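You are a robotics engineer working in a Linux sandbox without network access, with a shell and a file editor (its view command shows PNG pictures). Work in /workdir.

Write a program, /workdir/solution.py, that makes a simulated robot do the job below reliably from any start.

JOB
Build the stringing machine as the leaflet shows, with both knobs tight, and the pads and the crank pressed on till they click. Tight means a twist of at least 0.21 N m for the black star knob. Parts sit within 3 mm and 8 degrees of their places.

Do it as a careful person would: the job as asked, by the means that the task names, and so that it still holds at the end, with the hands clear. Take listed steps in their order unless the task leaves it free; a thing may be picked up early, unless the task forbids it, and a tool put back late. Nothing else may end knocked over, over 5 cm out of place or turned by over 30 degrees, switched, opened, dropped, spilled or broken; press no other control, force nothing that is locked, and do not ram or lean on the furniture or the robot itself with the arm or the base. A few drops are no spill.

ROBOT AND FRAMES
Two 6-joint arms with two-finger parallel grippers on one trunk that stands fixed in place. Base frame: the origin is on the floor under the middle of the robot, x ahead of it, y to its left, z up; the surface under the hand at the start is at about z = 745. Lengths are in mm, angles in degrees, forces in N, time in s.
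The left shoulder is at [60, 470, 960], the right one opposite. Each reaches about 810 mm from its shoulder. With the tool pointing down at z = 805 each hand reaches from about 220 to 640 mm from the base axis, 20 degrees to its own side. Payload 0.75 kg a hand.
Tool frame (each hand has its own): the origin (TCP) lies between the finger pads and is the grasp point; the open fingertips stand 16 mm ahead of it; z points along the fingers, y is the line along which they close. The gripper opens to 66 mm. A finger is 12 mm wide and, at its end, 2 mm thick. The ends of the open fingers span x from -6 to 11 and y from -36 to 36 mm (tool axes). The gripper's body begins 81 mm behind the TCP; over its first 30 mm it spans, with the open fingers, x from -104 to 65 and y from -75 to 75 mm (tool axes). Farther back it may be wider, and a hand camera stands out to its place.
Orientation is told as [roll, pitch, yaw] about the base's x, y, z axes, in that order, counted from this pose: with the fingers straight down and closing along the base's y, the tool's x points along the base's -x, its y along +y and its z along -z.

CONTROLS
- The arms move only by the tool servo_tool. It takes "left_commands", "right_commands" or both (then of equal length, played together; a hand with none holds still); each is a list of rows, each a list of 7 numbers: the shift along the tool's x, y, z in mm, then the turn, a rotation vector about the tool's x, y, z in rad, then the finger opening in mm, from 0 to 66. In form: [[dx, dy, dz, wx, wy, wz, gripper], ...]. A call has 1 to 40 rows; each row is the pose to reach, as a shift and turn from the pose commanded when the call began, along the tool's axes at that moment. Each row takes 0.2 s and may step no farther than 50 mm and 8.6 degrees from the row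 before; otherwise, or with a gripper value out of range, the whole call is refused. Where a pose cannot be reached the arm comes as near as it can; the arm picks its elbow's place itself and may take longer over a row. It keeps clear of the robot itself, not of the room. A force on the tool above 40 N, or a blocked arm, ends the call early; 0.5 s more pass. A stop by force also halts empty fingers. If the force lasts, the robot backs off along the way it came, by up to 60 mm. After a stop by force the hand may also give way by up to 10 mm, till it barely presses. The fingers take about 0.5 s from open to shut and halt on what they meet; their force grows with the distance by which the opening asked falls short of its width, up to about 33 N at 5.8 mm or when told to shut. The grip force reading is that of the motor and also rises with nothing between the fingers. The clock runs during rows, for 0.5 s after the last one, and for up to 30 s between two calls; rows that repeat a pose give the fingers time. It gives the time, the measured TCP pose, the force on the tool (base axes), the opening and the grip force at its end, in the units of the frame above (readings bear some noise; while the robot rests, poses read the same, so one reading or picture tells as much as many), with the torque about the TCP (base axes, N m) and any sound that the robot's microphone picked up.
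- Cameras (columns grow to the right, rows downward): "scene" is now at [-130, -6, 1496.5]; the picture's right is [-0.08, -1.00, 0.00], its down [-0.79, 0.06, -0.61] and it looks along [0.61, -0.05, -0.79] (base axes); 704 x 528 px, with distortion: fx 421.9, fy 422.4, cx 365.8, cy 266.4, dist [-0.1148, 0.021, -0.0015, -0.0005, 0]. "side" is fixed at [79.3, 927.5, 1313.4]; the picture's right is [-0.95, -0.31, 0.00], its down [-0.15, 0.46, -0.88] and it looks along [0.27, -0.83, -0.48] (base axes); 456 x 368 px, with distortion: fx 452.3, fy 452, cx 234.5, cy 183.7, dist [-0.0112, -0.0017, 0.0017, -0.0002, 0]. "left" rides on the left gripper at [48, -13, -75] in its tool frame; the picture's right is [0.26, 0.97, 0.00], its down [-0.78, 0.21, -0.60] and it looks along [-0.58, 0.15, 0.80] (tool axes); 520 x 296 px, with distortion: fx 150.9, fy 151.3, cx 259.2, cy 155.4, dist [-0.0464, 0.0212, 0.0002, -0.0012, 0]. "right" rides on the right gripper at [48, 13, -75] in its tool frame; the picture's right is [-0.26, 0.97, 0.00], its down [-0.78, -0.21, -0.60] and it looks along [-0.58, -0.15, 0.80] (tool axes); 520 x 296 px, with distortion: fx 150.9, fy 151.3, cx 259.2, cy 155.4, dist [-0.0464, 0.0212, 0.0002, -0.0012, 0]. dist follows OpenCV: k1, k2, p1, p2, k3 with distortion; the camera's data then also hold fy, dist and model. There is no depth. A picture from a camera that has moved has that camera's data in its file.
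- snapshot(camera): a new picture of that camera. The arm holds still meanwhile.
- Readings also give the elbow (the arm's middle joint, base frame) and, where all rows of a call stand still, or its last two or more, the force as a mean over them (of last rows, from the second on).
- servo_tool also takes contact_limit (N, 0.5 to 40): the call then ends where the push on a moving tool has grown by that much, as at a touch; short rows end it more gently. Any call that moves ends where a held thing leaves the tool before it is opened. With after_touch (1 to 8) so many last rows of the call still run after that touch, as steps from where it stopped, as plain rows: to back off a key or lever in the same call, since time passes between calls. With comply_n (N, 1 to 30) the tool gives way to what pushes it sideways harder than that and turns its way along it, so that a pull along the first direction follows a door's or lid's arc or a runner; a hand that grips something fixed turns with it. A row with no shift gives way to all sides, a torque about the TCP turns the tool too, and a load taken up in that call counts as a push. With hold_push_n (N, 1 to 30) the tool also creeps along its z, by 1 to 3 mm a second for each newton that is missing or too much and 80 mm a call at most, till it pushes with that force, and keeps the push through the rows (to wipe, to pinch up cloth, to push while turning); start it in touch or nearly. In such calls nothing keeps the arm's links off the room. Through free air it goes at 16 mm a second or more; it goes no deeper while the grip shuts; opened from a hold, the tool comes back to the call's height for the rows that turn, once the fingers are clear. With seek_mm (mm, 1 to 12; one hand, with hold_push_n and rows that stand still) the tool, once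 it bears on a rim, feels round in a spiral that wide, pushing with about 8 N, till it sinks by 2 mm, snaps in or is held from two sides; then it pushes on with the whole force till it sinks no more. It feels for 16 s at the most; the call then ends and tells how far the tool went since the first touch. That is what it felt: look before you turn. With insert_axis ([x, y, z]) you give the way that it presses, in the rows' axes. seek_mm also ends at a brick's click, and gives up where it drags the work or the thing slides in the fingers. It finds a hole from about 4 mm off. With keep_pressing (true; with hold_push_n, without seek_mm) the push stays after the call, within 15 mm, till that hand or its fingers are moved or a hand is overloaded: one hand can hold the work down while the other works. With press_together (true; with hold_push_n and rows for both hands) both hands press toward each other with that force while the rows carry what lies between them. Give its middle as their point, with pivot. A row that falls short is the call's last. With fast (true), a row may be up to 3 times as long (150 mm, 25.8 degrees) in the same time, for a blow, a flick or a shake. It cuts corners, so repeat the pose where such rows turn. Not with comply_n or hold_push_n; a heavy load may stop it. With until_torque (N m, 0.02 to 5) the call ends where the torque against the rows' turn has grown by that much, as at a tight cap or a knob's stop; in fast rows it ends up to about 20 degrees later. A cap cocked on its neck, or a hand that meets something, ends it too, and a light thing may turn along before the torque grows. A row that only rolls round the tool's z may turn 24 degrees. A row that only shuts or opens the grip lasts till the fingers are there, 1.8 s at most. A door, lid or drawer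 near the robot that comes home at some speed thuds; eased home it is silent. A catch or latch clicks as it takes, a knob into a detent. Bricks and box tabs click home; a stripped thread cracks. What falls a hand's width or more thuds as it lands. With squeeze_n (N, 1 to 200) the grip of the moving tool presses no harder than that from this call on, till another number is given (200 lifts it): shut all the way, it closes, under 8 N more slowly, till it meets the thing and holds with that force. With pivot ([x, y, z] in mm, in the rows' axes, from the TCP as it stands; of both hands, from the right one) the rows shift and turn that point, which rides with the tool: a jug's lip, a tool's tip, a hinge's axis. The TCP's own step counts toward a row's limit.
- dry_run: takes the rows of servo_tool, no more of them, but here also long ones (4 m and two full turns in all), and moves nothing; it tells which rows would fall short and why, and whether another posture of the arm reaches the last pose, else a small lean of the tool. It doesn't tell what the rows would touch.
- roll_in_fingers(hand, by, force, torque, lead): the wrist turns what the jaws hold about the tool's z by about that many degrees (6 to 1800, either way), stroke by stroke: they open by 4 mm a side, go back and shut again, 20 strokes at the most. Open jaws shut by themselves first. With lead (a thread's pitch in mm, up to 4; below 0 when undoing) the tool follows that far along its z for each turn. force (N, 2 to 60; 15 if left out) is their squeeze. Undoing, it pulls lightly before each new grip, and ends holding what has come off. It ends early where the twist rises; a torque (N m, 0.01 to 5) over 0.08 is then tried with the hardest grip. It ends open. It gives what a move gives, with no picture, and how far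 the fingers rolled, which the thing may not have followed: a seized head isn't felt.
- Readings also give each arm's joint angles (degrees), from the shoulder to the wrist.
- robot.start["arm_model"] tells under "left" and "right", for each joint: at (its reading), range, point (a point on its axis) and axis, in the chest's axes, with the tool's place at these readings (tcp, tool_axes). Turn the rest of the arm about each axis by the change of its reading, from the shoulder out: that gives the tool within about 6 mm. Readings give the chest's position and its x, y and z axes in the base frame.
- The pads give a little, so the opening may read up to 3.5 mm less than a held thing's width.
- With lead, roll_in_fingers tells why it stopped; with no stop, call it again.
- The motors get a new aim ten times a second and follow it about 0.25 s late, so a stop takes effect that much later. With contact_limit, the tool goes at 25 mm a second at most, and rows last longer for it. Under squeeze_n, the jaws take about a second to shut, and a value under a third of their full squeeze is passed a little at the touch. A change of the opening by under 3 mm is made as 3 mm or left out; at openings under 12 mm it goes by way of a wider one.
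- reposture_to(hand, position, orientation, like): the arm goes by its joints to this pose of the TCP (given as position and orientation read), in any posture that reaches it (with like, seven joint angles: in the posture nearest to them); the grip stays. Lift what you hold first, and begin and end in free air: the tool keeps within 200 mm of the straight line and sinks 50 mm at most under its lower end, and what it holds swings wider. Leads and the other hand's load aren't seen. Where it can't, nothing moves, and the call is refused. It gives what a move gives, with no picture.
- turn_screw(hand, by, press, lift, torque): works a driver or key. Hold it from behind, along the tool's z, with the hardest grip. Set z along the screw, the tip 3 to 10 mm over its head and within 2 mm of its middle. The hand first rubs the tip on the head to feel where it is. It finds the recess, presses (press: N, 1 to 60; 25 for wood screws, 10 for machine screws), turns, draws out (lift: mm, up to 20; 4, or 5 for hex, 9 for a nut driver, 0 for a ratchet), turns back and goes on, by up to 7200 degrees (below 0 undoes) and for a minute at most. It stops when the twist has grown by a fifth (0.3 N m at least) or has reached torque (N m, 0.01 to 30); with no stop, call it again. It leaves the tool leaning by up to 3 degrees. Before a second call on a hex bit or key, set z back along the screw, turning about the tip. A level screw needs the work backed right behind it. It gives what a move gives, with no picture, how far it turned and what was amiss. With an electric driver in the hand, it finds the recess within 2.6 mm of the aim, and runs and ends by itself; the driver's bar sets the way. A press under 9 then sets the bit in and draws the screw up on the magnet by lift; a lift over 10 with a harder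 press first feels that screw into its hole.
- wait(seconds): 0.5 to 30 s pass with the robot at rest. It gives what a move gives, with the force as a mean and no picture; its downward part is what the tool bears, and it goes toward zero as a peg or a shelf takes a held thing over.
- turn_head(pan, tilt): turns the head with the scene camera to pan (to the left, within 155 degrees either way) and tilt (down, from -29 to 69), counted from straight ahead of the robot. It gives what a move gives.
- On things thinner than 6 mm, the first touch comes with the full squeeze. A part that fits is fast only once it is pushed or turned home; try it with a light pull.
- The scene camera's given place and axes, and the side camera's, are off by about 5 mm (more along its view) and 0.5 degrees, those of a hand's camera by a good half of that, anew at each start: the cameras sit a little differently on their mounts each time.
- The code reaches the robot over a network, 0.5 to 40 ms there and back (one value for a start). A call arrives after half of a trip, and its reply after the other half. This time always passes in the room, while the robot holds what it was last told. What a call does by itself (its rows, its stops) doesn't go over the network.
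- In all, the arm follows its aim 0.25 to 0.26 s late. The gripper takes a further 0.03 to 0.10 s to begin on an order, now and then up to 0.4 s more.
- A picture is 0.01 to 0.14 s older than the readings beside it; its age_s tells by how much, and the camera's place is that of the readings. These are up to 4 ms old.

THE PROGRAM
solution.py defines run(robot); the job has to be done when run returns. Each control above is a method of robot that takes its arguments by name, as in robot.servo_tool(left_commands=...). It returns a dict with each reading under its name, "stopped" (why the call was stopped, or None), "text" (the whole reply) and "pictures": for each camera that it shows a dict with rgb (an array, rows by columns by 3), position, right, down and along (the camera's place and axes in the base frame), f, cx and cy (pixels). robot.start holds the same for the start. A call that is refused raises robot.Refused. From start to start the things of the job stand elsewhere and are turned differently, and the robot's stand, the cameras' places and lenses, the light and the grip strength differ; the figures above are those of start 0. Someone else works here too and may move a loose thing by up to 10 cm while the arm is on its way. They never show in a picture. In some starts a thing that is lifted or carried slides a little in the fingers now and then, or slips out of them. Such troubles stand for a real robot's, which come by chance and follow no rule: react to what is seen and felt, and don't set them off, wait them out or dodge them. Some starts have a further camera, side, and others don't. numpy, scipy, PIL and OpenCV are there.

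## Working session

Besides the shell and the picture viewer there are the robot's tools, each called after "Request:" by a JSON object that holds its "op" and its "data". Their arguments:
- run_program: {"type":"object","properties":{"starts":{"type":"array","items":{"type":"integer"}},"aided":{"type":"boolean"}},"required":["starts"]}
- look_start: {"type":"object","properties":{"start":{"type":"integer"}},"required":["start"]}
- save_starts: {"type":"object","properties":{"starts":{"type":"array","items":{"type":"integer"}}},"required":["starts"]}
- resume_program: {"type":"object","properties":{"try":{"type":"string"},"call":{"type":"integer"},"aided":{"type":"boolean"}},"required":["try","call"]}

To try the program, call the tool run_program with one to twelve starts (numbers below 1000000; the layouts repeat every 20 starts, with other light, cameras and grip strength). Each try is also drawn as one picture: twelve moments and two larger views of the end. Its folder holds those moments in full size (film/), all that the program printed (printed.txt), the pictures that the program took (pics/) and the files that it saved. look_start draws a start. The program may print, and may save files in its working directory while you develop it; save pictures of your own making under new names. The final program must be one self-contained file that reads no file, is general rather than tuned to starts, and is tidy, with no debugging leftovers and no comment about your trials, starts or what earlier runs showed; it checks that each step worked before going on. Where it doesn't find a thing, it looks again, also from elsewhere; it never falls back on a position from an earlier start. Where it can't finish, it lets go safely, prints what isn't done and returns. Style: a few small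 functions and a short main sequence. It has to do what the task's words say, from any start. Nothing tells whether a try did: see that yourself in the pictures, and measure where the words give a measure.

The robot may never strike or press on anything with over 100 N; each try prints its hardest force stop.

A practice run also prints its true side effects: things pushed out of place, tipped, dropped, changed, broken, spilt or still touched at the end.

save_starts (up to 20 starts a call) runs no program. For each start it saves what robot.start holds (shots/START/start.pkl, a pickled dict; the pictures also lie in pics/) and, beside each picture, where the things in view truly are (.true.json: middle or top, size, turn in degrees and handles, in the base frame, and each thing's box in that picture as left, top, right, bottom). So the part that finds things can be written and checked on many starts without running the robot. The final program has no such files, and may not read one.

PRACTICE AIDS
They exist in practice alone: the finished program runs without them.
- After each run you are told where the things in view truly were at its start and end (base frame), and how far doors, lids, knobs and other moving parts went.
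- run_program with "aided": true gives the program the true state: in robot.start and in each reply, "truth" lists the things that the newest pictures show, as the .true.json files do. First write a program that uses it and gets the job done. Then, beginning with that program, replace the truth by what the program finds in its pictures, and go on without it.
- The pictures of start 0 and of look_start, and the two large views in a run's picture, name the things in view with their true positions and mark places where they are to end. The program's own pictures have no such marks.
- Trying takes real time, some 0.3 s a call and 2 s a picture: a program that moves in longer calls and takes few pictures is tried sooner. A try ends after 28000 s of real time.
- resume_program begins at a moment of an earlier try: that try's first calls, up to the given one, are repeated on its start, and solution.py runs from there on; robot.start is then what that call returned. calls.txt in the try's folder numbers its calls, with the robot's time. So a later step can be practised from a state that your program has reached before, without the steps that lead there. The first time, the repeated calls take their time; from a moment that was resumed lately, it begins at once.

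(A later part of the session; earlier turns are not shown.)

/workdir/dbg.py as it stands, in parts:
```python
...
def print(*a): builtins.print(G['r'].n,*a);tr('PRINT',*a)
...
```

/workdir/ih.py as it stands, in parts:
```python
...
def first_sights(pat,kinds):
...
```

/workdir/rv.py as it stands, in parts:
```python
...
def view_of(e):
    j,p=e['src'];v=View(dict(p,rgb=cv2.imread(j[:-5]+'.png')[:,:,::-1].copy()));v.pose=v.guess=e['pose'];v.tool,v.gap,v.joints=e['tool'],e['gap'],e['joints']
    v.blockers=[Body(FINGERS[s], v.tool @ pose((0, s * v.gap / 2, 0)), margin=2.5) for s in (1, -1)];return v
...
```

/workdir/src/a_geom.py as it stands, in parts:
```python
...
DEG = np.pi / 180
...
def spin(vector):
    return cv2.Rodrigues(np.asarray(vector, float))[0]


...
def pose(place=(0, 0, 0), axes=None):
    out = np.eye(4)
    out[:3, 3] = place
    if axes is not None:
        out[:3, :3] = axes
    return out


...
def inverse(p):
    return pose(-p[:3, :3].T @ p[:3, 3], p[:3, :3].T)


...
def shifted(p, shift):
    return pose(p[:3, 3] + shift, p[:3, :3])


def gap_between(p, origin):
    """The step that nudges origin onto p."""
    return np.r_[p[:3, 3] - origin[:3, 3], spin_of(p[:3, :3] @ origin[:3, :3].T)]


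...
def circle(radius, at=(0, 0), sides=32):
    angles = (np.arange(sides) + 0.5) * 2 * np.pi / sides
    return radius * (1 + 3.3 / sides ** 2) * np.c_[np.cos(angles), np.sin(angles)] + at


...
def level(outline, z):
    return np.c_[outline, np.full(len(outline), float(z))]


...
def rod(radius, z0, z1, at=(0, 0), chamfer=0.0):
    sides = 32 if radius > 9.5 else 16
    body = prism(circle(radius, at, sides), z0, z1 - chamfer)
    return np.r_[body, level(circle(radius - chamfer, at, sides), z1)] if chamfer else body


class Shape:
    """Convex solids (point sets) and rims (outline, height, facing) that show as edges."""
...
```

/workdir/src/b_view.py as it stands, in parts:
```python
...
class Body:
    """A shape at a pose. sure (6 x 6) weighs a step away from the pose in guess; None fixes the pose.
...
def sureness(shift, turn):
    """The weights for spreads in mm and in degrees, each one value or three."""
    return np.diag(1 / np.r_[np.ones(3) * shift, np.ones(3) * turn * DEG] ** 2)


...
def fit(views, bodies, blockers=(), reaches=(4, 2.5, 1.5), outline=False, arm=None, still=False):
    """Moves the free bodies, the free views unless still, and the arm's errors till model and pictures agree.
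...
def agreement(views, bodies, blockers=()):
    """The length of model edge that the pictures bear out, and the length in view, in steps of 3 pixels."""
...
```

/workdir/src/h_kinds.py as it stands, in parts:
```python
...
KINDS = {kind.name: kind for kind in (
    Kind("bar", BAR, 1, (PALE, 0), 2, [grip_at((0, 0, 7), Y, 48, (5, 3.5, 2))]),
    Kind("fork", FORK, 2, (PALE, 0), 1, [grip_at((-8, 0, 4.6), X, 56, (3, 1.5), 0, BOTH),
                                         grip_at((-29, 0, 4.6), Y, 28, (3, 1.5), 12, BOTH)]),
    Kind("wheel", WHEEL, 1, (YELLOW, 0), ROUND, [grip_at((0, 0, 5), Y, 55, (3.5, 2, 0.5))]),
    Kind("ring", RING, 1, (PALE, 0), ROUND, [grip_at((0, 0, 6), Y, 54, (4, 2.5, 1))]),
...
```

View /workdir/v/rv.png

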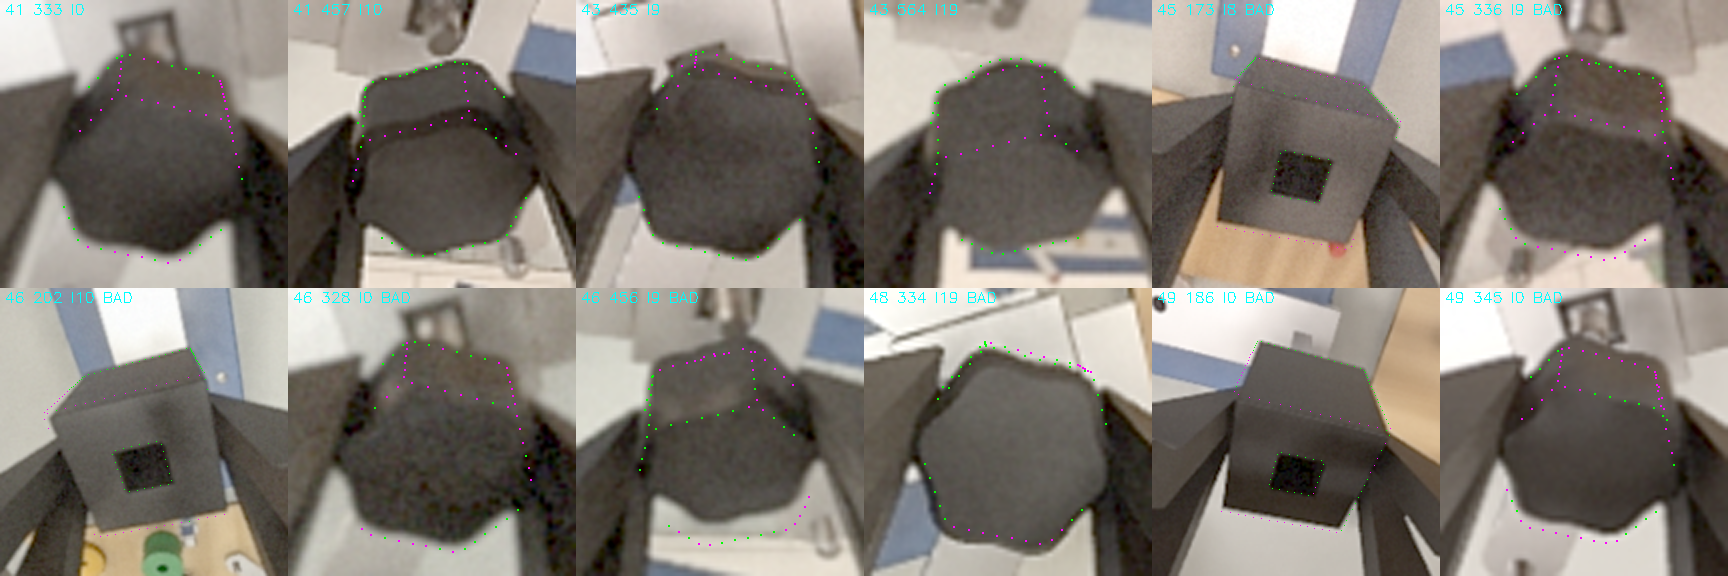

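```bash
cd /workdir && ls runs/028_start46/pics | sed -n 5,8p; sed -n '/^def rod/,/^def [a-qs-z]/p' src/a_geom.py | head -12; grep -n "sharp" src/a_geom.py; cat > ih2.py <<'E'
from ih import *
np.set_printoptions(precision=1,suppress=True,linewidth=200)
def rounded(r,z0,z1,c):
    return np.vstack([level(circle(r),z0)]+[level(circle(r-c*(1-np.cos(a))),z1-c+c*np.sin(a)) for a in np.radians([0,22,45,68,90])])
ALT={'pad':Shape([rounded(9,0,20,1.6)]),'pin':Shape([rounded(10,22.3,42,1.3),rod(3.8,0,22.3)])}
def go(v,shape,tool,prior):
    axes=np.kron(np.eye(2),tool[:3,:3]);at=tool@prior;S=[]
    sure=np.linalg.inv(np.linalg.inv(axes@sureness([.6,.5,.3],[.4,.8,.7])@axes.T)+np.diag([0,0,1.,0,0,0]))
    for slid in (0,2.5,5,7.5,10):
        b=Body(shape,shifted(at,-Z*slid),sure);fit([v],[b],(),(2.5,1.5),still=True);S.append((np.divide(*agreement([v],[b])),b.pose))
    T=[]
    for slid,turn in ((0,0),(-3,0),(-6,0),(0,10),(0,-10)):
        c=Body(shape,shifted(tool@pose(axes=spin(Y*turn*DEG))@prior,Z*slid),axes@sureness([2,.8,2],[.7,5,.7])@axes.T);fit([v],[c],(),(4,2.5,1.5),still=True);T.append((np.divide(*agreement([v],[c])),c.pose))
    s1,p1=max(T,key=lambda t:t[0]);s0,p0=max(S,key=lambda t:t[0])
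    return '%s z%.1f |%d %s'%(' '.join('%d'%(100*s[0]) for s in S),(p0-at)[2,3],100*s1,(gap_between(inverse(tool)@p1,prior)*[1,1,1,1,57,1])[[0,2,4]])
for s,n,kind,lean,g,e,k,tool,pre in first_sights('028',('pad','knob','tower','pin')):
    if (kind=='tower' and abs(g[2])<2) or (kind=='pad' and s in('49','43') and n>1300) or (kind=='pad' and s=='49' and n>830): continue
    v=view_of(e)
    for b in v.blockers: b.margin=.5
    print(s,n,kind,lean,go(v,ALT.get(kind,KINDS[kind].shape),tool,pre))
E
python3 ih2.py | sort -k3,3 -k1,1n
```

```text
000_scene.json
000_scene.png
000_side.json
000_side.png
def rod(radius, z0, z1, at=(0, 0), chamfer=0.0):
    sides = 32 if radius > 9.5 else 16
    body = prism(circle(radius, at, sides), z0, z1 - chamfer)
    return np.r_[body, level(circle(radius - chamfer, at, sides), z1)] if chamfer else body


class Shape:
    """Convex solids (point sets) and rims (outline, height, facing) that show as edges."""

    def __init__(self, solids, rims=(), spacing=2.5):
        self.solids, lines = [], []
        for points in solids:
135:        self.sharp = (self.n0 * self.n1).sum(1) < 0.8
145:        return np.flatnonzero((self.sharp & (np.maximum(f0, f1) > 0.03) & (not outline)) | (f0 * f1 < 0))
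41 333 knob 0 50 45 26 7 10 z-0.9 |57 [ 3.4 -0.9  8.7]
41 457 knob 10 51 35 32 13 19 z0.2 |62 [-0.6 -0.1 -4.1]
43 435 knob 9 65 51 32 31 26 z0.8 |70 [ 0.7 -1.4 -2.5]
43 564 knob 19 45 43 10 13 10 z-0.3 |48 [-1.2  1.8 -3.1]
45 336 knob 9 53 54 46 19 19 z-1.8 |55 [ 0.   1.7 -1.5]
45 485 knob 0 52 49 26 18 24 z-0.1 |58 [ 1.7 -0.3  9.4]
46 328 knob 0 50 50 27 10 12 z-1.5 |57 [ -1.7   0.5 -11.1]
46 456 knob 9 37 46 56 52 19 z-4.9 |58 [2.  3.5 6.3]
48 334 knob 19 49 41 44 44 39 z0.7 |83 [-2.4 -3.9 -8.9]
48 456 knob 10 52 46 16 11 28 z0.1 |56 [-2.2  1.1 -5.3]
49 345 knob 0 40 39 31 16 11 z-1.3 |57 [ 4.3 -1.2  7.8]
49 475 knob 10 48 48 26 16 14 z-0.3 |58 [-1.   1.6 -3.4]
50 348 knob 9 43 46 32 32 31 z-2.3 |59 [ 3.7 -0.5  8. ]
50 483 knob 0 33 34 31 35 34 z-7.4 |63 [ 1.1  0.6 -3.2]
41 612 pad 9 91 86 77 51 2 z-0.3 |96 [-0.   0.6  1.5]
41 647 pad 39 39 19 24 19 10 z0.2 |92 [-1.1  0.5  4.1]
41 694 pad 30 74 80 85 90 75 z-6.9 |91 [-2.6  5.2 -0.4]
41 738 pad 20 73 8 4 11 14 z0.5 |96 [-1.4  1.8  2.1]
41 853 pad 19 75 50 11 25 33 z0.2 |85 [-1.   2.1  2.1]
41 939 pad 20 78 60 52 20 22 z0.0 |91 [-1.5  1.3 -0.6]
43 1068 pad 40 64 39 35 23 26 z-0.4 |80 [-0.3  2.4  1.4]
43 1125 pad 0 67 84 91 22 41 z-3.7 |94 [-0.8  4.6  1.9]
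43 1167 pad 10 79 75 37 31 34 z-0.2 |87 [-2.2  4.3  2.2]
43 1241 pad 10 68 73 50 40 39 z-2.1 |88 [-2.   4.6  1.7]
43 805 pad 20 75 91 89 68 49 z-2.4 |93 [-1.7  4.9 -0.8]
43 872 pad 20 85 88 46 17 17 z-2.5 |95 [-2.2  2.3  0.4]
43 920 pad 10 58 65 33 18 11 z-1.9 |74 [ 0.3  2.2 -2.4]
43 951 pad 40 64 69 11 9 4 z-1.3 |87 [-1.2  2.9  0.5]
43 984 pad 40 75 20 27 20 28 z0.4 |84 [-0.6  1.4  2.2]
45 625 pad 9 68 72 33 18 19 z-2.1 |86 [-2.7  4.7  2. ]
45 667 pad 9 57 78 80 6 12 z-3.7 |91 [-2.7  4.8  1.5]
45 709 pad 20 87 81 2 1 5 z0.1 |86 [-0.1 -0.1 -0.5]
45 773 pad 20 69 73 5 19 14 z-1.2 |95 [ -1.7   1.6 -11.1]
48 590 pad 29 92 91 65 58 49 z-0.5 |94 [-1.   1.6  1.4]
48 624 pad 40 87 42 37 19 18 z-0.1 |93 [ 0.4 -0.7 -0.9]
48 670 pad 19 60 77 92 90 57 z-5.2 |93 [-2.1  5.2 -0.5]
48 732 pad 0 77 83 10 35 28 z-1.6 |94 [-0.8  0.5 -3.7]
48 774 pad 0 81 87 25 30 27 z-1.5 |92 [-1.4  2.4  0.5]
49 636 pad 9 72 81 13 25 21 z-1.4 |92 [-1.2  2.5  0.3]
49 677 pad 30 66 78 82 82 80 z-4.8 |83 [-1.6  3.  -0.3]
49 740 pad 29 18 91 94 16 18 z-3.3 |98 [ 1.   3.3 -0.4]
49 816 pad 29 72 22 17 21 4 z0.1 |94 [-0.9  1.8  0.7]
50 598 pad 19 72 86 93 80 63 z-4.8 |93 [-1.9  5.2 -0.6]
50 645 pad 9 60 71 69 62 57 z-2.6 |76 [-1.5  5.7 -1.8]
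50 689 pad 10 84 87 15 25 17 z-0.9 |93 [-1.1  0.3 -7.9]
50 756 pad 0 89 92 1 7 7 z-1.1 |96 [-0.8  1.7  1.8]
50 791 pad 39 75 44 19 15 13 z-0.3 |78 [ 0.1  0.1 -1.3]
50 866 pad 40 71 45 36 26 17 z-0.2 |92 [0.5 0.8 4.4]
50 917 pad 9 57 77 71 37 27 z-2.6 |80 [-0.   2.6 -0.7]
41 132 pin 29 61 77 79 58 45 z-4.6 |81 [-1.9  3.2  0.3]
43 158 pin 9 79 86 16 22 27 z-1.4 |96 [-1.3  1.7 -1.4]
45 125 pin 50 66 70 17 14 18 z-1.3 |82 [-3.5  3.4 -4.3]
46 135 pin 29 72 74 29 28 22 z-0.7 |84 [-1.2  2.2 -0.4]
48 124 pin 10 77 81 12 16 4 z-1.0 |92 [-2.   0.9 -2.2]
49 147 pin 40 47 44 36 29 19 z-0.5 |52 [1.  0.2 2.5]
50 140 pin 30 86 90 79 33 25 z-2.0 |92 [-1.   2.  -0.8]
45 173 tower 8 73 74 43 34 31 z-2.1 |80 [0.7 2.4 2.7]
46 202 tower 10 71 72 65 35 31 z-2.6 |83 [-0.2  2.9  2.9]
49 186 tower 0 67 66 64 36 19 z-2.4 |72 [-0.2  2.8  3.3]
```

```bash
cd /workdir; wc -l src/*.py dbg.py; cat src/e_arm.py src/g_world.py
```

```text
   186 src/a_geom.py
   202 src/b_view.py
    53 src/c_kin.py
    61 src/d_shapes.py
   181 src/e_arm.py
   127 src/f_base.py
   187 src/g_world.py
    75 src/h_kinds.py
   193 src/h_search.py
   220 src/i_plan.py
    55 src/j_steps.py
   169 src/k_hands.py
   241 src/l_build.py
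    88 dbg.py
  2038 total


# ---------------------------------------------------------------- an arm that learns its own errors

OPEN = 66.0
FRICTION = np.array([0.3, 0.55, 0.4, 0.15, 0.15, 0.25]) * DEG
STIFFNESS = np.array([75, 220, 210, 55, 92, 55])
ERROR_SPREADS = np.r_[[2.5 * DEG] * 6, 9, 9, 7, [0.5 * DEG] * 3, [2.5] * 3, [0.4 * DEG] * 3]


class Setback(Exception):
    """A step did not work out and has to be tried anew."""


def sag(side, joints, load=0.0):
    """How far the soft joints give way under the arm's own weight and a load in N."""
    tool, axes, points = chain(side, joints)
    out = (points - points[0])[:, :2] @ [np.cos(joints[0]), -side * np.sin(joints[0])]
    torques = (np.cross(tool[:3, 3] - points, -Z * load) * axes).sum(1) / 1000
    return np.array([0, out[4] / 400, (out[4] - out[2]) / 545, 0, 0, 0]) * DEG + torques / STIFFNESS


class Arm:
    """One arm. Tool poses are true ones, in the frame in which the table and the machine's base are placed.

    errors holds the joints' offsets, the step of the arm's foot and the step of the camera on its mount.
    """

    def __init__(self, robot, name):
        self.robot, self.name, self.side = robot, name, 1 if name == "left" else -1
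        self.errors = np.zeros(18)
        self.opening, self.way, self.trim = OPEN, np.ones(6), np.zeros(6)
        self.held, self.in_hand, self.width, self.load, self.other = None, None, 0.0, 0.0, None
        self.pressing, self.adrift, self.clicked = 0.0, False, False
        self.note(robot.start)
        self.aim = self.joints
        camera = chain(self.side, self.joints)[0] @ camera_mount(self.side)
        self.picture_offset = np.array(robot.start["pictures"][name]["position"]) - camera[:3, 3]

    def note(self, reply):
        self.reply = reply
        self.joints = joints_for(self.side, pose_as_read(self.reading("position"), self.reading("orientation")))
        self.gap = self.reading("finger_gap")
        self.clicked |= bool(re.search("heard:.*(snap|click)", reply["text"]))

    def reading(self, what):
        return self.reply[f"{self.name}_{what}"]

    def foot(self):
        place = pose(shoulder(self.side))
        return nudged(place, self.errors[6:12]) @ inverse(place)

    def mount(self):
        return nudged(camera_mount(self.side), self.errors[12:])

    def tool(self, joints=None):
        return self.foot() @ chain(self.side, (self.joints if joints is None else joints) + self.errors[:6])[0]

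    def joints_to(self, tool):
        return joints_for(self.side, inverse(self.foot()) @ tool) - self.errors[:6]

    def camera_steps(self, joints):
        """The camera's pose, and its step (6 x 18) for each of the errors."""
        tool = self.tool(joints)
        camera = tool @ self.mount()
        foot = levered(camera[:3, 3] - shoulder(self.side))
        turns = joint_steps(self.side, joints + self.errors[:6], camera[:3, 3] - self.errors[6:9])
        return camera, np.c_[turns, foot, np.kron(np.eye(2), tool[:3, :3])]

    def look(self):
        view = View(self.robot.snapshot(camera=self.name)["pictures"][self.name])
        view.joints = joints_for(self.side, shifted(view.told, -self.picture_offset) @ inverse(camera_mount(self.side)))
        view.gap = self.gap
        self.place_view(view)
        return view

    def place_view(self, view, rest=np.zeros(6)):
        """Sets the view's pose by what the arm has learnt, but for the step in rest."""
        view.tool = self.tool(view.joints)
        view.guess, view.sure = view.tool @ self.mount(), sureness(0.4, 0.12)
        view.pose = nudged(view.guess, rest)
        view.blockers = [Body(FINGERS[s], view.tool @ pose((0, s * view.gap / 2, 0)), margin=2.5) for s in (1, -1)]

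    def correct(self, step, views):
        self.errors = self.errors + step
        for view in views:
            self.place_view(view, gap_between(view.pose, view.guess))

    def send(self, aims, **options):
        """Commands the joint angles in aims one after the other, with rows put in where a step is too long."""
        path = [self.aim]
        for aim in aims:
            step = gap_between(chain(self.side, aim)[0], chain(self.side, path[-1])[0])
            count = int(max(np.linalg.norm(step[:3]) / 44, np.linalg.norm(step[3:]) / (8 * DEG))) + 1
            path += list(np.linspace(path[-1], aim, count + 1)[1:])
        for first in range(1, len(path), 40):
            stopped = self.play(path[first:first + 40], options)
            if stopped:
                break
        if self.held and self.gap < self.width - 6:
            name, self.held, self.load = self.held.kind.name, None, 0.0
            raise Setback(f"the {name} slipped out of the {self.name} hand")
        return not stopped

    def play(self, aims, options):
        """One call of servo_tool. A stop takes the commands of both arms back to where the arms are."""
        steps = [inverse(chain(self.side, self.aim)[0]) @ chain(self.side, aim)[0] for aim in aims]
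        rows = [[*map(float, np.r_[step[:3, 3], spin_of(step), self.opening])] for step in steps]
        reply = self.robot.servo_tool(**{f"{self.name}_commands": rows}, **options)
        self.aim = aims[-1]
        for arm in (self, self.other):
            arm.note(reply)
            if reply["stopped"] or (arm is self and "hold_push_n" in options):
                arm.aim, arm.trim, arm.adrift = arm.joints - sag(arm.side, arm.joints, arm.load), np.zeros(6), True
        if reply["stopped"] and self.other.pressing and not self.pressing:
            self.other.bear_down(self.other.pressing)
            self.note(reply)
        return reply["stopped"]

    def aims_for(self, path):
        """Commands that lead the joints along the path in spite of sag and friction."""
        aims, last = [], self.joints
        for joints in path:
            moving = abs(joints - last) > 0.2 * DEG
            self.way, last = np.where(moving, np.sign(joints - last), self.way), np.where(moving, joints, last)
            aims.append(joints - sag(self.side, joints, self.load) + self.trim + FRICTION * self.way)
        return aims

    def follow(self, corners, pace=1.0):
        """Goes through the joint angles in corners, gently at both ends. False if it was stopped."""
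        corners = np.array([self.joints, *corners])
        lengths = [max(abs(b - a).max() / (6 * DEG), abs(b - a).sum() / (7 * DEG),
                       np.linalg.norm(gap_between(self.tool(b), self.tool(a))[:3]) / 32, 1e-3)
                   for a, b in zip(corners, corners[1:])]
        marks = np.r_[0, np.cumsum(lengths)] / pace
        count = int(np.ceil(marks[-1])) + 2
        speeds = np.minimum(1, np.minimum(np.arange(count) + 1, count - np.arange(count)) / 2.5)
        times = np.cumsum(speeds) / speeds.sum() * marks[-1]
        return self.send(self.aims_for(np.array([np.interp(times, marks, column) for column in corners.T]).T))

    def slide_to(self, tool, pace=0.4):
        """Moves the tool in a straight line."""
        here = self.tool()
        step = gap_between(tool, here)
        count = int(np.linalg.norm(step[:3]) / 25) + 1
        return self.follow([self.joints_to(nudged(here, step * (k + 1) / count)) for k in range(count)], pace)

    def settle(self, tool, within=1.0):
        """Backs off a little and comes again from above till the tool rests at the pose."""
        goal = self.joints_to(tool)
        way = np.where(goal - self.joints_to(shifted(tool, Z * 10)) < -0.05 * DEG, -1, 1)
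        for _ in range(6):
            if np.linalg.norm(gap_between(self.tool(), tool) * [1, 1, 0.6, 40, 40, 40]) < within:
                return
            error = goal - self.joints
            self.trim = self.trim + error * np.where(abs(error) > 0.35 * DEG, 0.8, 0.4)
            self.send(self.aims_for([goal - way * DEG * back for back in (0.7, 0.7, 0.45, 0.2, 0.0)]))

    def above(self, tool):
        """How far the tool is over the pose."""
        return self.tool()[2, 3] - tool[2, 3]

    def jump_to(self, joints):
        """Goes by the joints in free air, which also makes the commanded pose known again."""
        self.aim, self.trim, self.adrift = joints - sag(self.side, joints, self.load), np.zeros(6), False
        tool = chain(self.side, self.aim)[0]
        turns = Rotation.from_matrix(tool[:3, :3] @ POINTING_DOWN).as_euler("xyz", degrees=True)
        self.note(self.robot.reposture_to(hand=self.name, position=tool[:3, 3].tolist(), orientation=turns.tolist(),
                                          like=np.insert(self.aim / DEG, 2, 0).tolist()))

    def fingers_to(self, opening):
        self.opening = opening
        self.send([self.aim] * 2)

    def bear_down(self, force):
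        """From a touch, builds up a straight downward push with the spring of the joints."""
        steps = [sag(self.side, self.joints, share * force) - sag(self.side, self.joints) for share in (0.2, 0.45, 0.7, 0.9, 1, 1)]
        return self.send([self.aim + step for step in steps])

    def seek(self, force, width=4):
        return self.send([self.aim] * 3, hold_push_n=force, seek_mm=width, insert_axis=(-self.tool()[2, :3]).tolist())


# ---------------------------------------------------------------- the workplace and moves through it


def hand_at(tool, opening):
    return [Body(HOUSING, tool)] + [Body(FINGERS[s], tool @ pose((0, s * opening / 2, 0))) for s in (1, -1)]


class World:
    """The arms, the fixed things, and the parts as far as they have been seen."""

    def __init__(self, robot):
        self.robot, self.arms = robot, [Arm(robot, "left"), Arm(robot, "right")]
        self.base, self.boards, self.furniture, self.loose, self.built = None, [], [], [], []
        self.other_hand, self.last_seen = [], None
        self.arms[0].other, self.arms[1].other = self.arms[::-1]

    def things(self, without=()):
        return [b for b in (self.base, *self.boards, *self.loose, *self.built) if b not in without]

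    def nearer_arm(self, spot):
        return min(self.arms, key=lambda arm: np.linalg.norm(spot - shoulder(arm.side)))

    def lacking(self, kind):
        return kind.count - sum(part.kind is kind for part in self.loose + self.built)

    def missing(self):
        return [kind for kind in KINDS.values() if self.lacking(kind) and len(kind.grips.poses)]

    def ground(self, points):
        """The height of the table, the board or the base under each point."""
        heights = np.full(len(points), TABLE)
        for body in (*self.boards, self.base):
            slab, local = body.shape.hulls[0], carry(inverse(body.pose), points)
            heights[((local > slab.min(0)) & (local < slab.max(0)))[:, :2].all(1)] = TABLE + slab[:, 2].max()
        return heights

    def room(self, bodies, without=(), within=25.0):
        """The least gap between the bodies and everything else."""
        lowest = min(carry(body.pose, body.shape.corners)[:, 2].min() for body in bodies)
        return clearance(bodies, self.things(without) + self.furniture + self.other_hand, min(within, lowest - TABLE))

    def moving_with(self, arm, tool):
        return hand_at(tool, arm.opening) + ([Body(arm.held.shape, tool @ arm.in_hand)] if arm.held else [])

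    def raised(self, arm, joints, by):
        """The joint angles with the wrist swung up about the shoulder."""
        angle = by / np.linalg.norm(chain(arm.side, joints)[2][4] - shoulder(arm.side))
        lifted = joints + np.array([0, -angle, 0, 0, angle * np.cos(joints[3]), 0])
        return np.clip(lifted, JOINT_RANGE[0] + 7 * DEG, JOINT_RANGE[1] - 7 * DEG)

    def route_room(self, arm, corners, enough):
        least = enough
        for a, b in zip(corners, corners[1:]):
            count = int(abs(b - a).sum() / (5 * DEG)) + 2
            for k in range(1, count):
                least = self.room(self.moving_with(arm, arm.tool(a + (b - a) * k / count)), (), least)
        return least

    def travel(self, arm, goal):
        """Takes the arm to the joint angles in goal by the lowest route that keeps clear."""
        if not (arm.other.held or arm.other.pressing):
            self.park(arm.other)
        if arm.adrift:
            arm.jump_to(arm.joints)
        ends = [self.room(self.moving_with(arm, arm.tool(joints)), (), 28) for joints in (arm.joints, goal)]
        best = None
        for height in (0, 930, 980, 1040, 1100, 1170):
            corners = [self.raised(arm, joints, height - arm.tool(joints)[2, 3])
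                       for joints in (arm.joints, goal) if arm.tool(joints)[2, 3] < height] + [goal]
            room = self.route_room(arm, [arm.joints, *corners], min(ends))
            if best is None or room > best[0] + 1:
                best = room, corners
            if room >= min(ends) - 1:
                break
        if best[0] < min(ends[0] - 2, 3):
            raise Setback(f"the {arm.name} arm has no clear way")
        if not arm.follow(best[1], 0.7 if arm.held else 1.0):
            raise Setback(f"the {arm.name} arm was stopped on its way")
        if abs(arm.joints - goal).max() > 2.5 * DEG:
            arm.jump_to(goal)

    def park(self, arm):
        if abs(arm.joints - parked(arm.side)).max() > 10 * DEG:
            if arm.adrift:
                arm.jump_to(arm.joints)
            arm.follow([self.raised(arm, arm.joints, max(0.0, 1010 - arm.tool()[2, 3])), parked(arm.side)])

    def look_at(self, arm, spot, distance=170, earlier=(), wanted=None, without=()):
        """Takes a hand picture of the spot, along the wanted sight or from another side than the earlier views."""
        others = [unit(spot - view.pose[:3, 3]) for view in earlier]
        choices = []
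        for out, aside, roll, far in itertools.product(range(-30, 61, 15), (-36, -18, 0, 18, 36), range(-150, 151, 50), (0, 50)):
            tool = looking(arm, spot, hand_axes(arm, spot, out, aside, roll), distance + far)
            joints = in_reach(arm, tool)
            if joints is not None:
                eye = carry(tool, camera_mount(arm.side)[:3, 3])
                sight = unit(spot - eye)
                cost = abs(joints - arm.joints).max() * 0.3 + far / 60 + 4 * max(0, 0.8 + sight[2])
                cost += sum(12 * max(0, sight @ other - 0.78) for other in others)
                choices.append((cost + (0 if wanted is None else 12 * (1 - sight @ wanted)), joints, tool, eye))
        screens = [b for b in self.things(without) + self.furniture + self.other_hand
                   if b.shape.distance(carry(inverse(b.pose), [spot]), 12) >= 12]
        for _, joints, tool, eye in sorted(choices, key=lambda choice: choice[0]):
            blocked = any(b.shape.hides(carry(inverse(b.pose), eye), carry(inverse(b.pose), [spot]), 4)[0] for b in screens)
            if not blocked and self.room(self.moving_with(arm, tool)) > 18:
                self.travel(arm, joints)
                return arm.look()
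        raise Setback(f"the {arm.name} hand can't look at {spot.round()}")

    def look_round(self, part, sights=(None, None)):
        """Close pictures of a part from several sides."""
        arm, views = self.nearer_arm(part.middle()), []
        arm.opening = OPEN
        for wanted in sights:
            with contextlib.suppress(Setback):
                views.append(self.look_at(arm, part.middle(), 150 + min(part.shape.radius, 80), views, wanted, [part]))
        return views

    def measure(self, views, without=(), held=()):
        """Sets the views and the built parts right by each other."""
        for view in views:
            view.sure = sureness(0.7, 0.15)
            view.blockers += self.other_hand
        fit(views, self.things([*self.loose, *without]), [*self.loose, *without, *held], (4, 2.5, 1.5))

    def cover(self, spots, views=()):
        """Adds hand pictures to the views till each spot has been seen twice from near by."""
        views = list(views)
        for arm in self.arms:
            open_spots = spots[(spots[:, 1] - self.base.pose[1, 3] + 40) * arm.side > 0]
            while True:
                open_spots = open_spots[sum((view.shows(open_spots) for view in views), np.zeros(len(open_spots))) < 2]
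                if not len(open_spots):
                    break
                near = np.linalg.norm(open_spots[:, None] - open_spots, axis=2) < 90
                best = np.argmax(near.sum(1) - np.linalg.norm(open_spots - arm.tool()[:3, 3], axis=1) / 100)
                with contextlib.suppress(Setback):
                    views.append(self.look_at(arm, open_spots[best], 250, wanted=-Z))
                open_spots = np.delete(open_spots, best, 0)
        return views

    def scene(self, pan=0):
        """A picture from the head with the arms out of the way, set right by the base and the boards."""
        self.robot.turn_head(pan=pan, tilt=52)
        view = View(self.robot.snapshot(camera="scene")["pictures"]["scene"])
        if self.base:
            view.sure, view.blockers = sureness(5, 0.5), self.furniture[:1]
            fit([view], [self.base, *self.boards], (), (5, 3, 2, 1.5))
        return view

    def get_bearings(self):
        """Finds the base and the boards and calibrates both arms. Gives the pictures taken."""
        for arm in self.arms:
            arm.jump_to(parked(arm.side))
        for pan in (0, 15, -15, 30, -30):
            view = self.scene(pan)
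            self.base = find_base(view)
            if self.base:
                break
        else:
            raise Setback("the machine's base is not to be seen")
        self.boards = find_boards(view, self.base)
        views = []
        for arm in self.arms:
            taken = []
            for turn in (0, 25, -25):
                taken += calibration_views(arm, self.base, turn)
                self.park(arm)
                if calibrate(arm, taken, self.base, self.boards):
                    break
            else:
                raise Setback(f"the {arm.name} camera's pictures don't fit the base")
            views += taken
        for board in self.boards:
            board.sure = None
        foot = (self.arms[0].errors[6:9] + self.arms[1].errors[6:9]) / 2
        self.furniture = [Body(PLATE, pose(foot)), Body(LEAFLET, self.base.pose)]
        return views


def table_spots(world, deck=False, spacing=50):
    """Spots over the boards, the table round them and, if asked, the machine's deck, where parts may lie."""
    spots = carry(world.base.pose, [(x, y, 15) for x in range(-440, 580, spacing) for y in range(-270, 200, spacing)
                                    if x < -165 or x > 275 or y < (150 if deck else -70)])
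    return spots[spots[:, 0] > world.furniture[0].pose[0, 3] + 205]
```

```bash
cd /workdir; cat src/j_steps.py src/k_hands.py
```

```text
# ---------------------------------------------------------------- the leaflet

PITCH = 1.25
SEATED = 2.6
TIGHT = 0.62  # N m as read, of which up to 0.2 are the joints' friction


class Step:
    """A part's place on the base or on an earlier step's part.

    entries are the heights over its seat at which it meets a tip or a shoulder; play is how far it can turn there.
    """

    def __init__(self, kind, on, at, entries, play=0.5):
        self.kind, self.on, self.at, self.entries, self.play = KINDS[kind], on, at, entries, play
        self.clicks, self.screws = kind in ("pad", "crank"), kind == "knob"
        self.part, self.fast, self.done = None, False, False

    def parent(self, world):
        return self.on.part if self.on else world.base

    def seat(self, world):
        return self.parent(world).pose @ self.at

    def hold(self, world, part, offset):
        """Counts the part as built, at an offset from its seat."""
        self.part, part.parent, part.guess = part, self.parent(world), self.at @ offset
        part.pose = self.seat(world) @ offset
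        part.sure = sureness([0.5, 0.5, 0.05], [0.05, 0.05, self.play])
        world.built.append(part)

    def take_back(self, world):
        """Counts the part as a loose one again."""
        part, self.part = self.part, None
        part.parent, part.sure, part.even, part.inspected = None, None, False, True
        world.built.remove(part)
        world.loose.append(part)

    def side(self, world):
        """The side of the arm that has to do it while the other holds the bar down; 0 if that needs no holding."""
        return np.sign(self.seat(world)[1, 3] - world.base.pose[1, 3]) if self.on else 0


def leaflet():
    bar = Step("bar", None, flat(0, 0, DECK + 12), (24,), 1.5)
    forks = [Step("fork", bar, flat(x, 0, 59, np.pi * (x > 0)), (23, 8), 3) for x in (-POST, POST)]
    return [Step("ring", None, flat(0, 0, DECK), (36,)), bar, Step("pin", None, flat(*BUSH, DECK + 3.7), (22, 8.3)),
            *(Step("tower", bar, flat(x, 0, 14), (68, 53), 3) for x in (-POST, POST)), *forks,
            *(Step("knob", bar, flat(x, 0, 68.2), (14,), 8) for x in (-POST, POST)),
            *(Step("pad", fork, flat(*pin, 9.2), (13,)) for fork in forks[::-1] for pin in FORK_PINS),
            Step("wheel", None, flat(*SPINDLE, DECK + 46), (54, 43.5)),
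            Step("drum", None, flat(*SPINDLE, DECK + 56.2), (44, 33)),
            Step("crank", None, flat(*SPINDLE, DECK + 90), (10,), 3)]


# ---------------------------------------------------------------- taking and setting down


def search(world, spots, views=(), floors=FLOORS):
    find_parts(world, world.cover(spots, views), spots, floors)


def search_for_missing(world):
    """Looks for missing parts round the place where one was last seen, and then all over the table."""
    spots = table_spots(world, True)
    for radius in (130, 260, np.inf):
        near = np.linalg.norm((spots - world.last_seen)[:, :2], axis=1) < radius
        if world.missing() and near.any():
            search(world, spots[near])


def inspect(world, part):
    """Refits a loose part to close pictures, those of a lying pad along its bore; forgets it if it isn't there."""
    bore = part.pose[:3, 2]
    sights = (unit(bore - 0.7 * Z), unit(-bore - 0.7 * Z), -Z) if part.kind.name == "pad" and abs(bore[2]) < 0.7 else [None] * 3
    views = world.look_round(part, sights)
    world.loose.remove(part)
    world.last_seen = part.middle()
    seen = improved(world, part, views) if views else part
    if seen.merit < 0.4:
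        raise Setback(f"the {part.kind.name} is no longer where it was")
    part.pose, part.merit, part.even, part.inspected = seen.pose, seen.merit, seen.even, True
    world.loose.append(part)


def sight(world, arm):
    """Measures how the part lies in the hand. Gives the step from where the arm takes its tool to be to where it is."""
    part, view = arm.held, arm.look()
    world.measure([view], held=[Body(part.shape, view.tool @ arm.in_hand, margin=3)])
    tool = view.pose @ inverse(arm.mount())
    axes, tries = np.kron(np.eye(2), tool[:3, :3]), []
    for slid in (0, -4, 4, -8, 8):
        body = Body(part.shape, shifted(tool @ arm.in_hand, Z * slid), axes @ sureness([2, 0.8, 2], [0.7, 4, 0.7]) @ axes.T)
        fit([view], [body], (), (4, 2.5, 1.5), still=True)
        tries.append((np.divide(*agreement([view], [body])) - (0.06 if slid else 0), body.pose))
    arm.in_hand = inverse(tool) @ max(tries, key=lambda t: t[0])[1]
    return tool @ inverse(view.tool)


def take(world, arm, source, index):
    """Takes and lifts a loose part. False if a look from above asks for a closer look and a new plan."""
    part, grip, width = source.part, source.grips.poses[index[2]], source.grips.widths[index[2]]
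    part.pose, arm.opening = source.poses[index[1]], source.openings[index]
    world.travel(arm, arm.joints_to(backed_off(part.pose @ grip, 60)))
    view = arm.look()
    seen = Part(part.kind, part.pose)
    seen.sure = sureness([2, 2, 0.05], [0.05, 0.05, 3]) if part.even else sureness(1, 2)
    fit([view], [seen], world.things([part]), (3, 2, 1.5), still=True)
    world.loose.remove(part)
    there = merit(world, seen, [view])
    world.loose.append(part)
    if there < (0.15 if part.inspected else 0.4):
        part.inspected, part.merit = False, 0.0
        return False
    part.pose, world.last_seen = seen.pose, seen.middle()
    tool = part.pose @ grip
    start = backed_off(tool, np.clip(carry(part.pose, part.shape.corners)[:, 2].max() - tool[2, 3] + 22, 10, 30))
    world.loose.remove(part)
    arm.slide_to(start)
    arm.settle(start, 1.2)
    if not arm.slide_to(tool, 0.25) or arm.above(tool) > 3.5:
        raise Setback(f"the fingers didn't get down to the {part.kind.name}")
    arm.fingers_to(0)
    if not width - 6.5 < arm.gap < width + 4.5:
        raise Setback(f"the fingers closed to {arm.gap:.0f} mm on the {part.kind.name}")
    off = gap_between(inverse(arm.tool()) @ part.pose, inverse(grip))
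    arm.held, arm.in_hand, arm.width = part, nudged(inverse(grip), off * [1, 0, 1, 0, 1, 0]), arm.gap
    arm.load = 7.0 if part.kind.name == "bar" else 0.0
    arm.slide_to(shifted(arm.tool(), Z * 55))
    return True


def hover(world, arm, place, height):
    """Brings the held part to rest at a height over its place, which is a function as that place is measured anew.

    Gives the tool pose that has the part in its place.
    """
    world.travel(arm, arm.joints_to(shifted(place() @ inverse(arm.in_hand), Z * (height + 16))))
    world.last_seen = place()[:3, 3]
    tool = inverse(sight(world, arm)) @ place() @ inverse(arm.in_hand)
    if leeway(arm.joints_to(tool)) < -4 or world.room(hand_at(tool, arm.gap)[:1], (), 3) < 2:
        raise Setback(f"the {arm.held.kind.name} has shifted too far in the hand")
    arm.slide_to(shifted(tool, Z * (height + 5)))
    arm.settle(shifted(tool, Z * height), 0.9)
    return tool


def let_go(world, arm, rise):
    part, arm.held, arm.load = arm.held, None, 0.0
    wide = min(arm.width + 20, OPEN)
    arm.fingers_to(wide if clearance(hand_at(arm.tool(), wide), world.loose, 4) > 3 else min(arm.width + 11, OPEN))
    arm.slide_to(backed_off(arm.tool(), rise))
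    return part


def put(world, arm, at):
    tool = hover(world, arm, lambda: at, 18)
    arm.slide_to(shifted(tool, -Z * 1.5), 0.2)
    part = let_go(world, arm, 45)
    part.pose, part.merit, part.even, part.inspected = at, 0.0, True, False
    world.loose.append(part)


def put_aside(world, arm):
    """Sets what the hand holds on a free spot that suits the way it is held, or else back where it was taken."""
    grips = Grips(arm.held.shape, [(inverse(arm.in_hand), arm.width + 2, 0.0)], -np.inf)
    stops = stops_for(world, arm.held, arm.tool()[:3, 3], side=arm.side, grips=grips)
    for stop in sorted(stops, key=lambda stop: stop.costs.min()):
        with contextlib.suppress(Setback):
            return put(world, arm, stop.poses[stop.best()[1]])
    return put(world, arm, arm.held.pose)


def fetch(world, kind, side, goal_for, before_last):
    """Takes a part of the kind in a grip that suits its goal, setting it down on the way where that is needed.

    Gives the arm and the pose that the part is to have.
    """
    parts = sorted((part for part in world.loose if part.kind is kind), key=lambda part: -side * part.middle()[1])
    for _ in range(10):
        if not parts:
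            break
        part = parts[0]
        if not (part.plain() or part.inspected):
            inspect(world, part)
        goal = goal_for(part)
        legs = next_leg(world, part, goal)[1]
        if not legs:
            parts.pop(0)
            continue
        source, target, hand, grip = legs[0]
        arm, at = world.arms[hand], target.poses[target.choice(hand, grip)[1]]
        before_last(target is goal)
        if take(world, arm, source, source.choice(hand, grip)):
            if target is goal:
                return arm, at
            put(world, arm, at)
    raise Setback(f"no {kind.name} could be taken")


def touch(world, arm, tool):
    """Sets the shut fingertips down at the pose."""
    arm.opening = 0.0
    world.travel(arm, arm.joints_to(drawn_back(tool, 40)))
    arm.slide_to(shifted(tool, Z * 12))
    arm.settle(shifted(tool, Z * 7), 1.5)
    arm.slide_to(shifted(tool, -Z * 2), 0.2)


def hold_down(world, arm, tool):
    if tool is not None and not arm.pressing:
        touch(world, arm, tool)
        arm.pressing, world.other_hand = 20.0, hand_at(arm.tool(), 0)
        arm.bear_down(arm.pressing)


def let_up(world):
    for arm in world.arms:
        if arm.pressing:
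            arm.slide_to(shifted(arm.tool(), Z * 12), 0.25)
            arm.pressing, world.other_hand = 0.0, []
            arm.slide_to(drawn_back(arm.tool(), 30))
```

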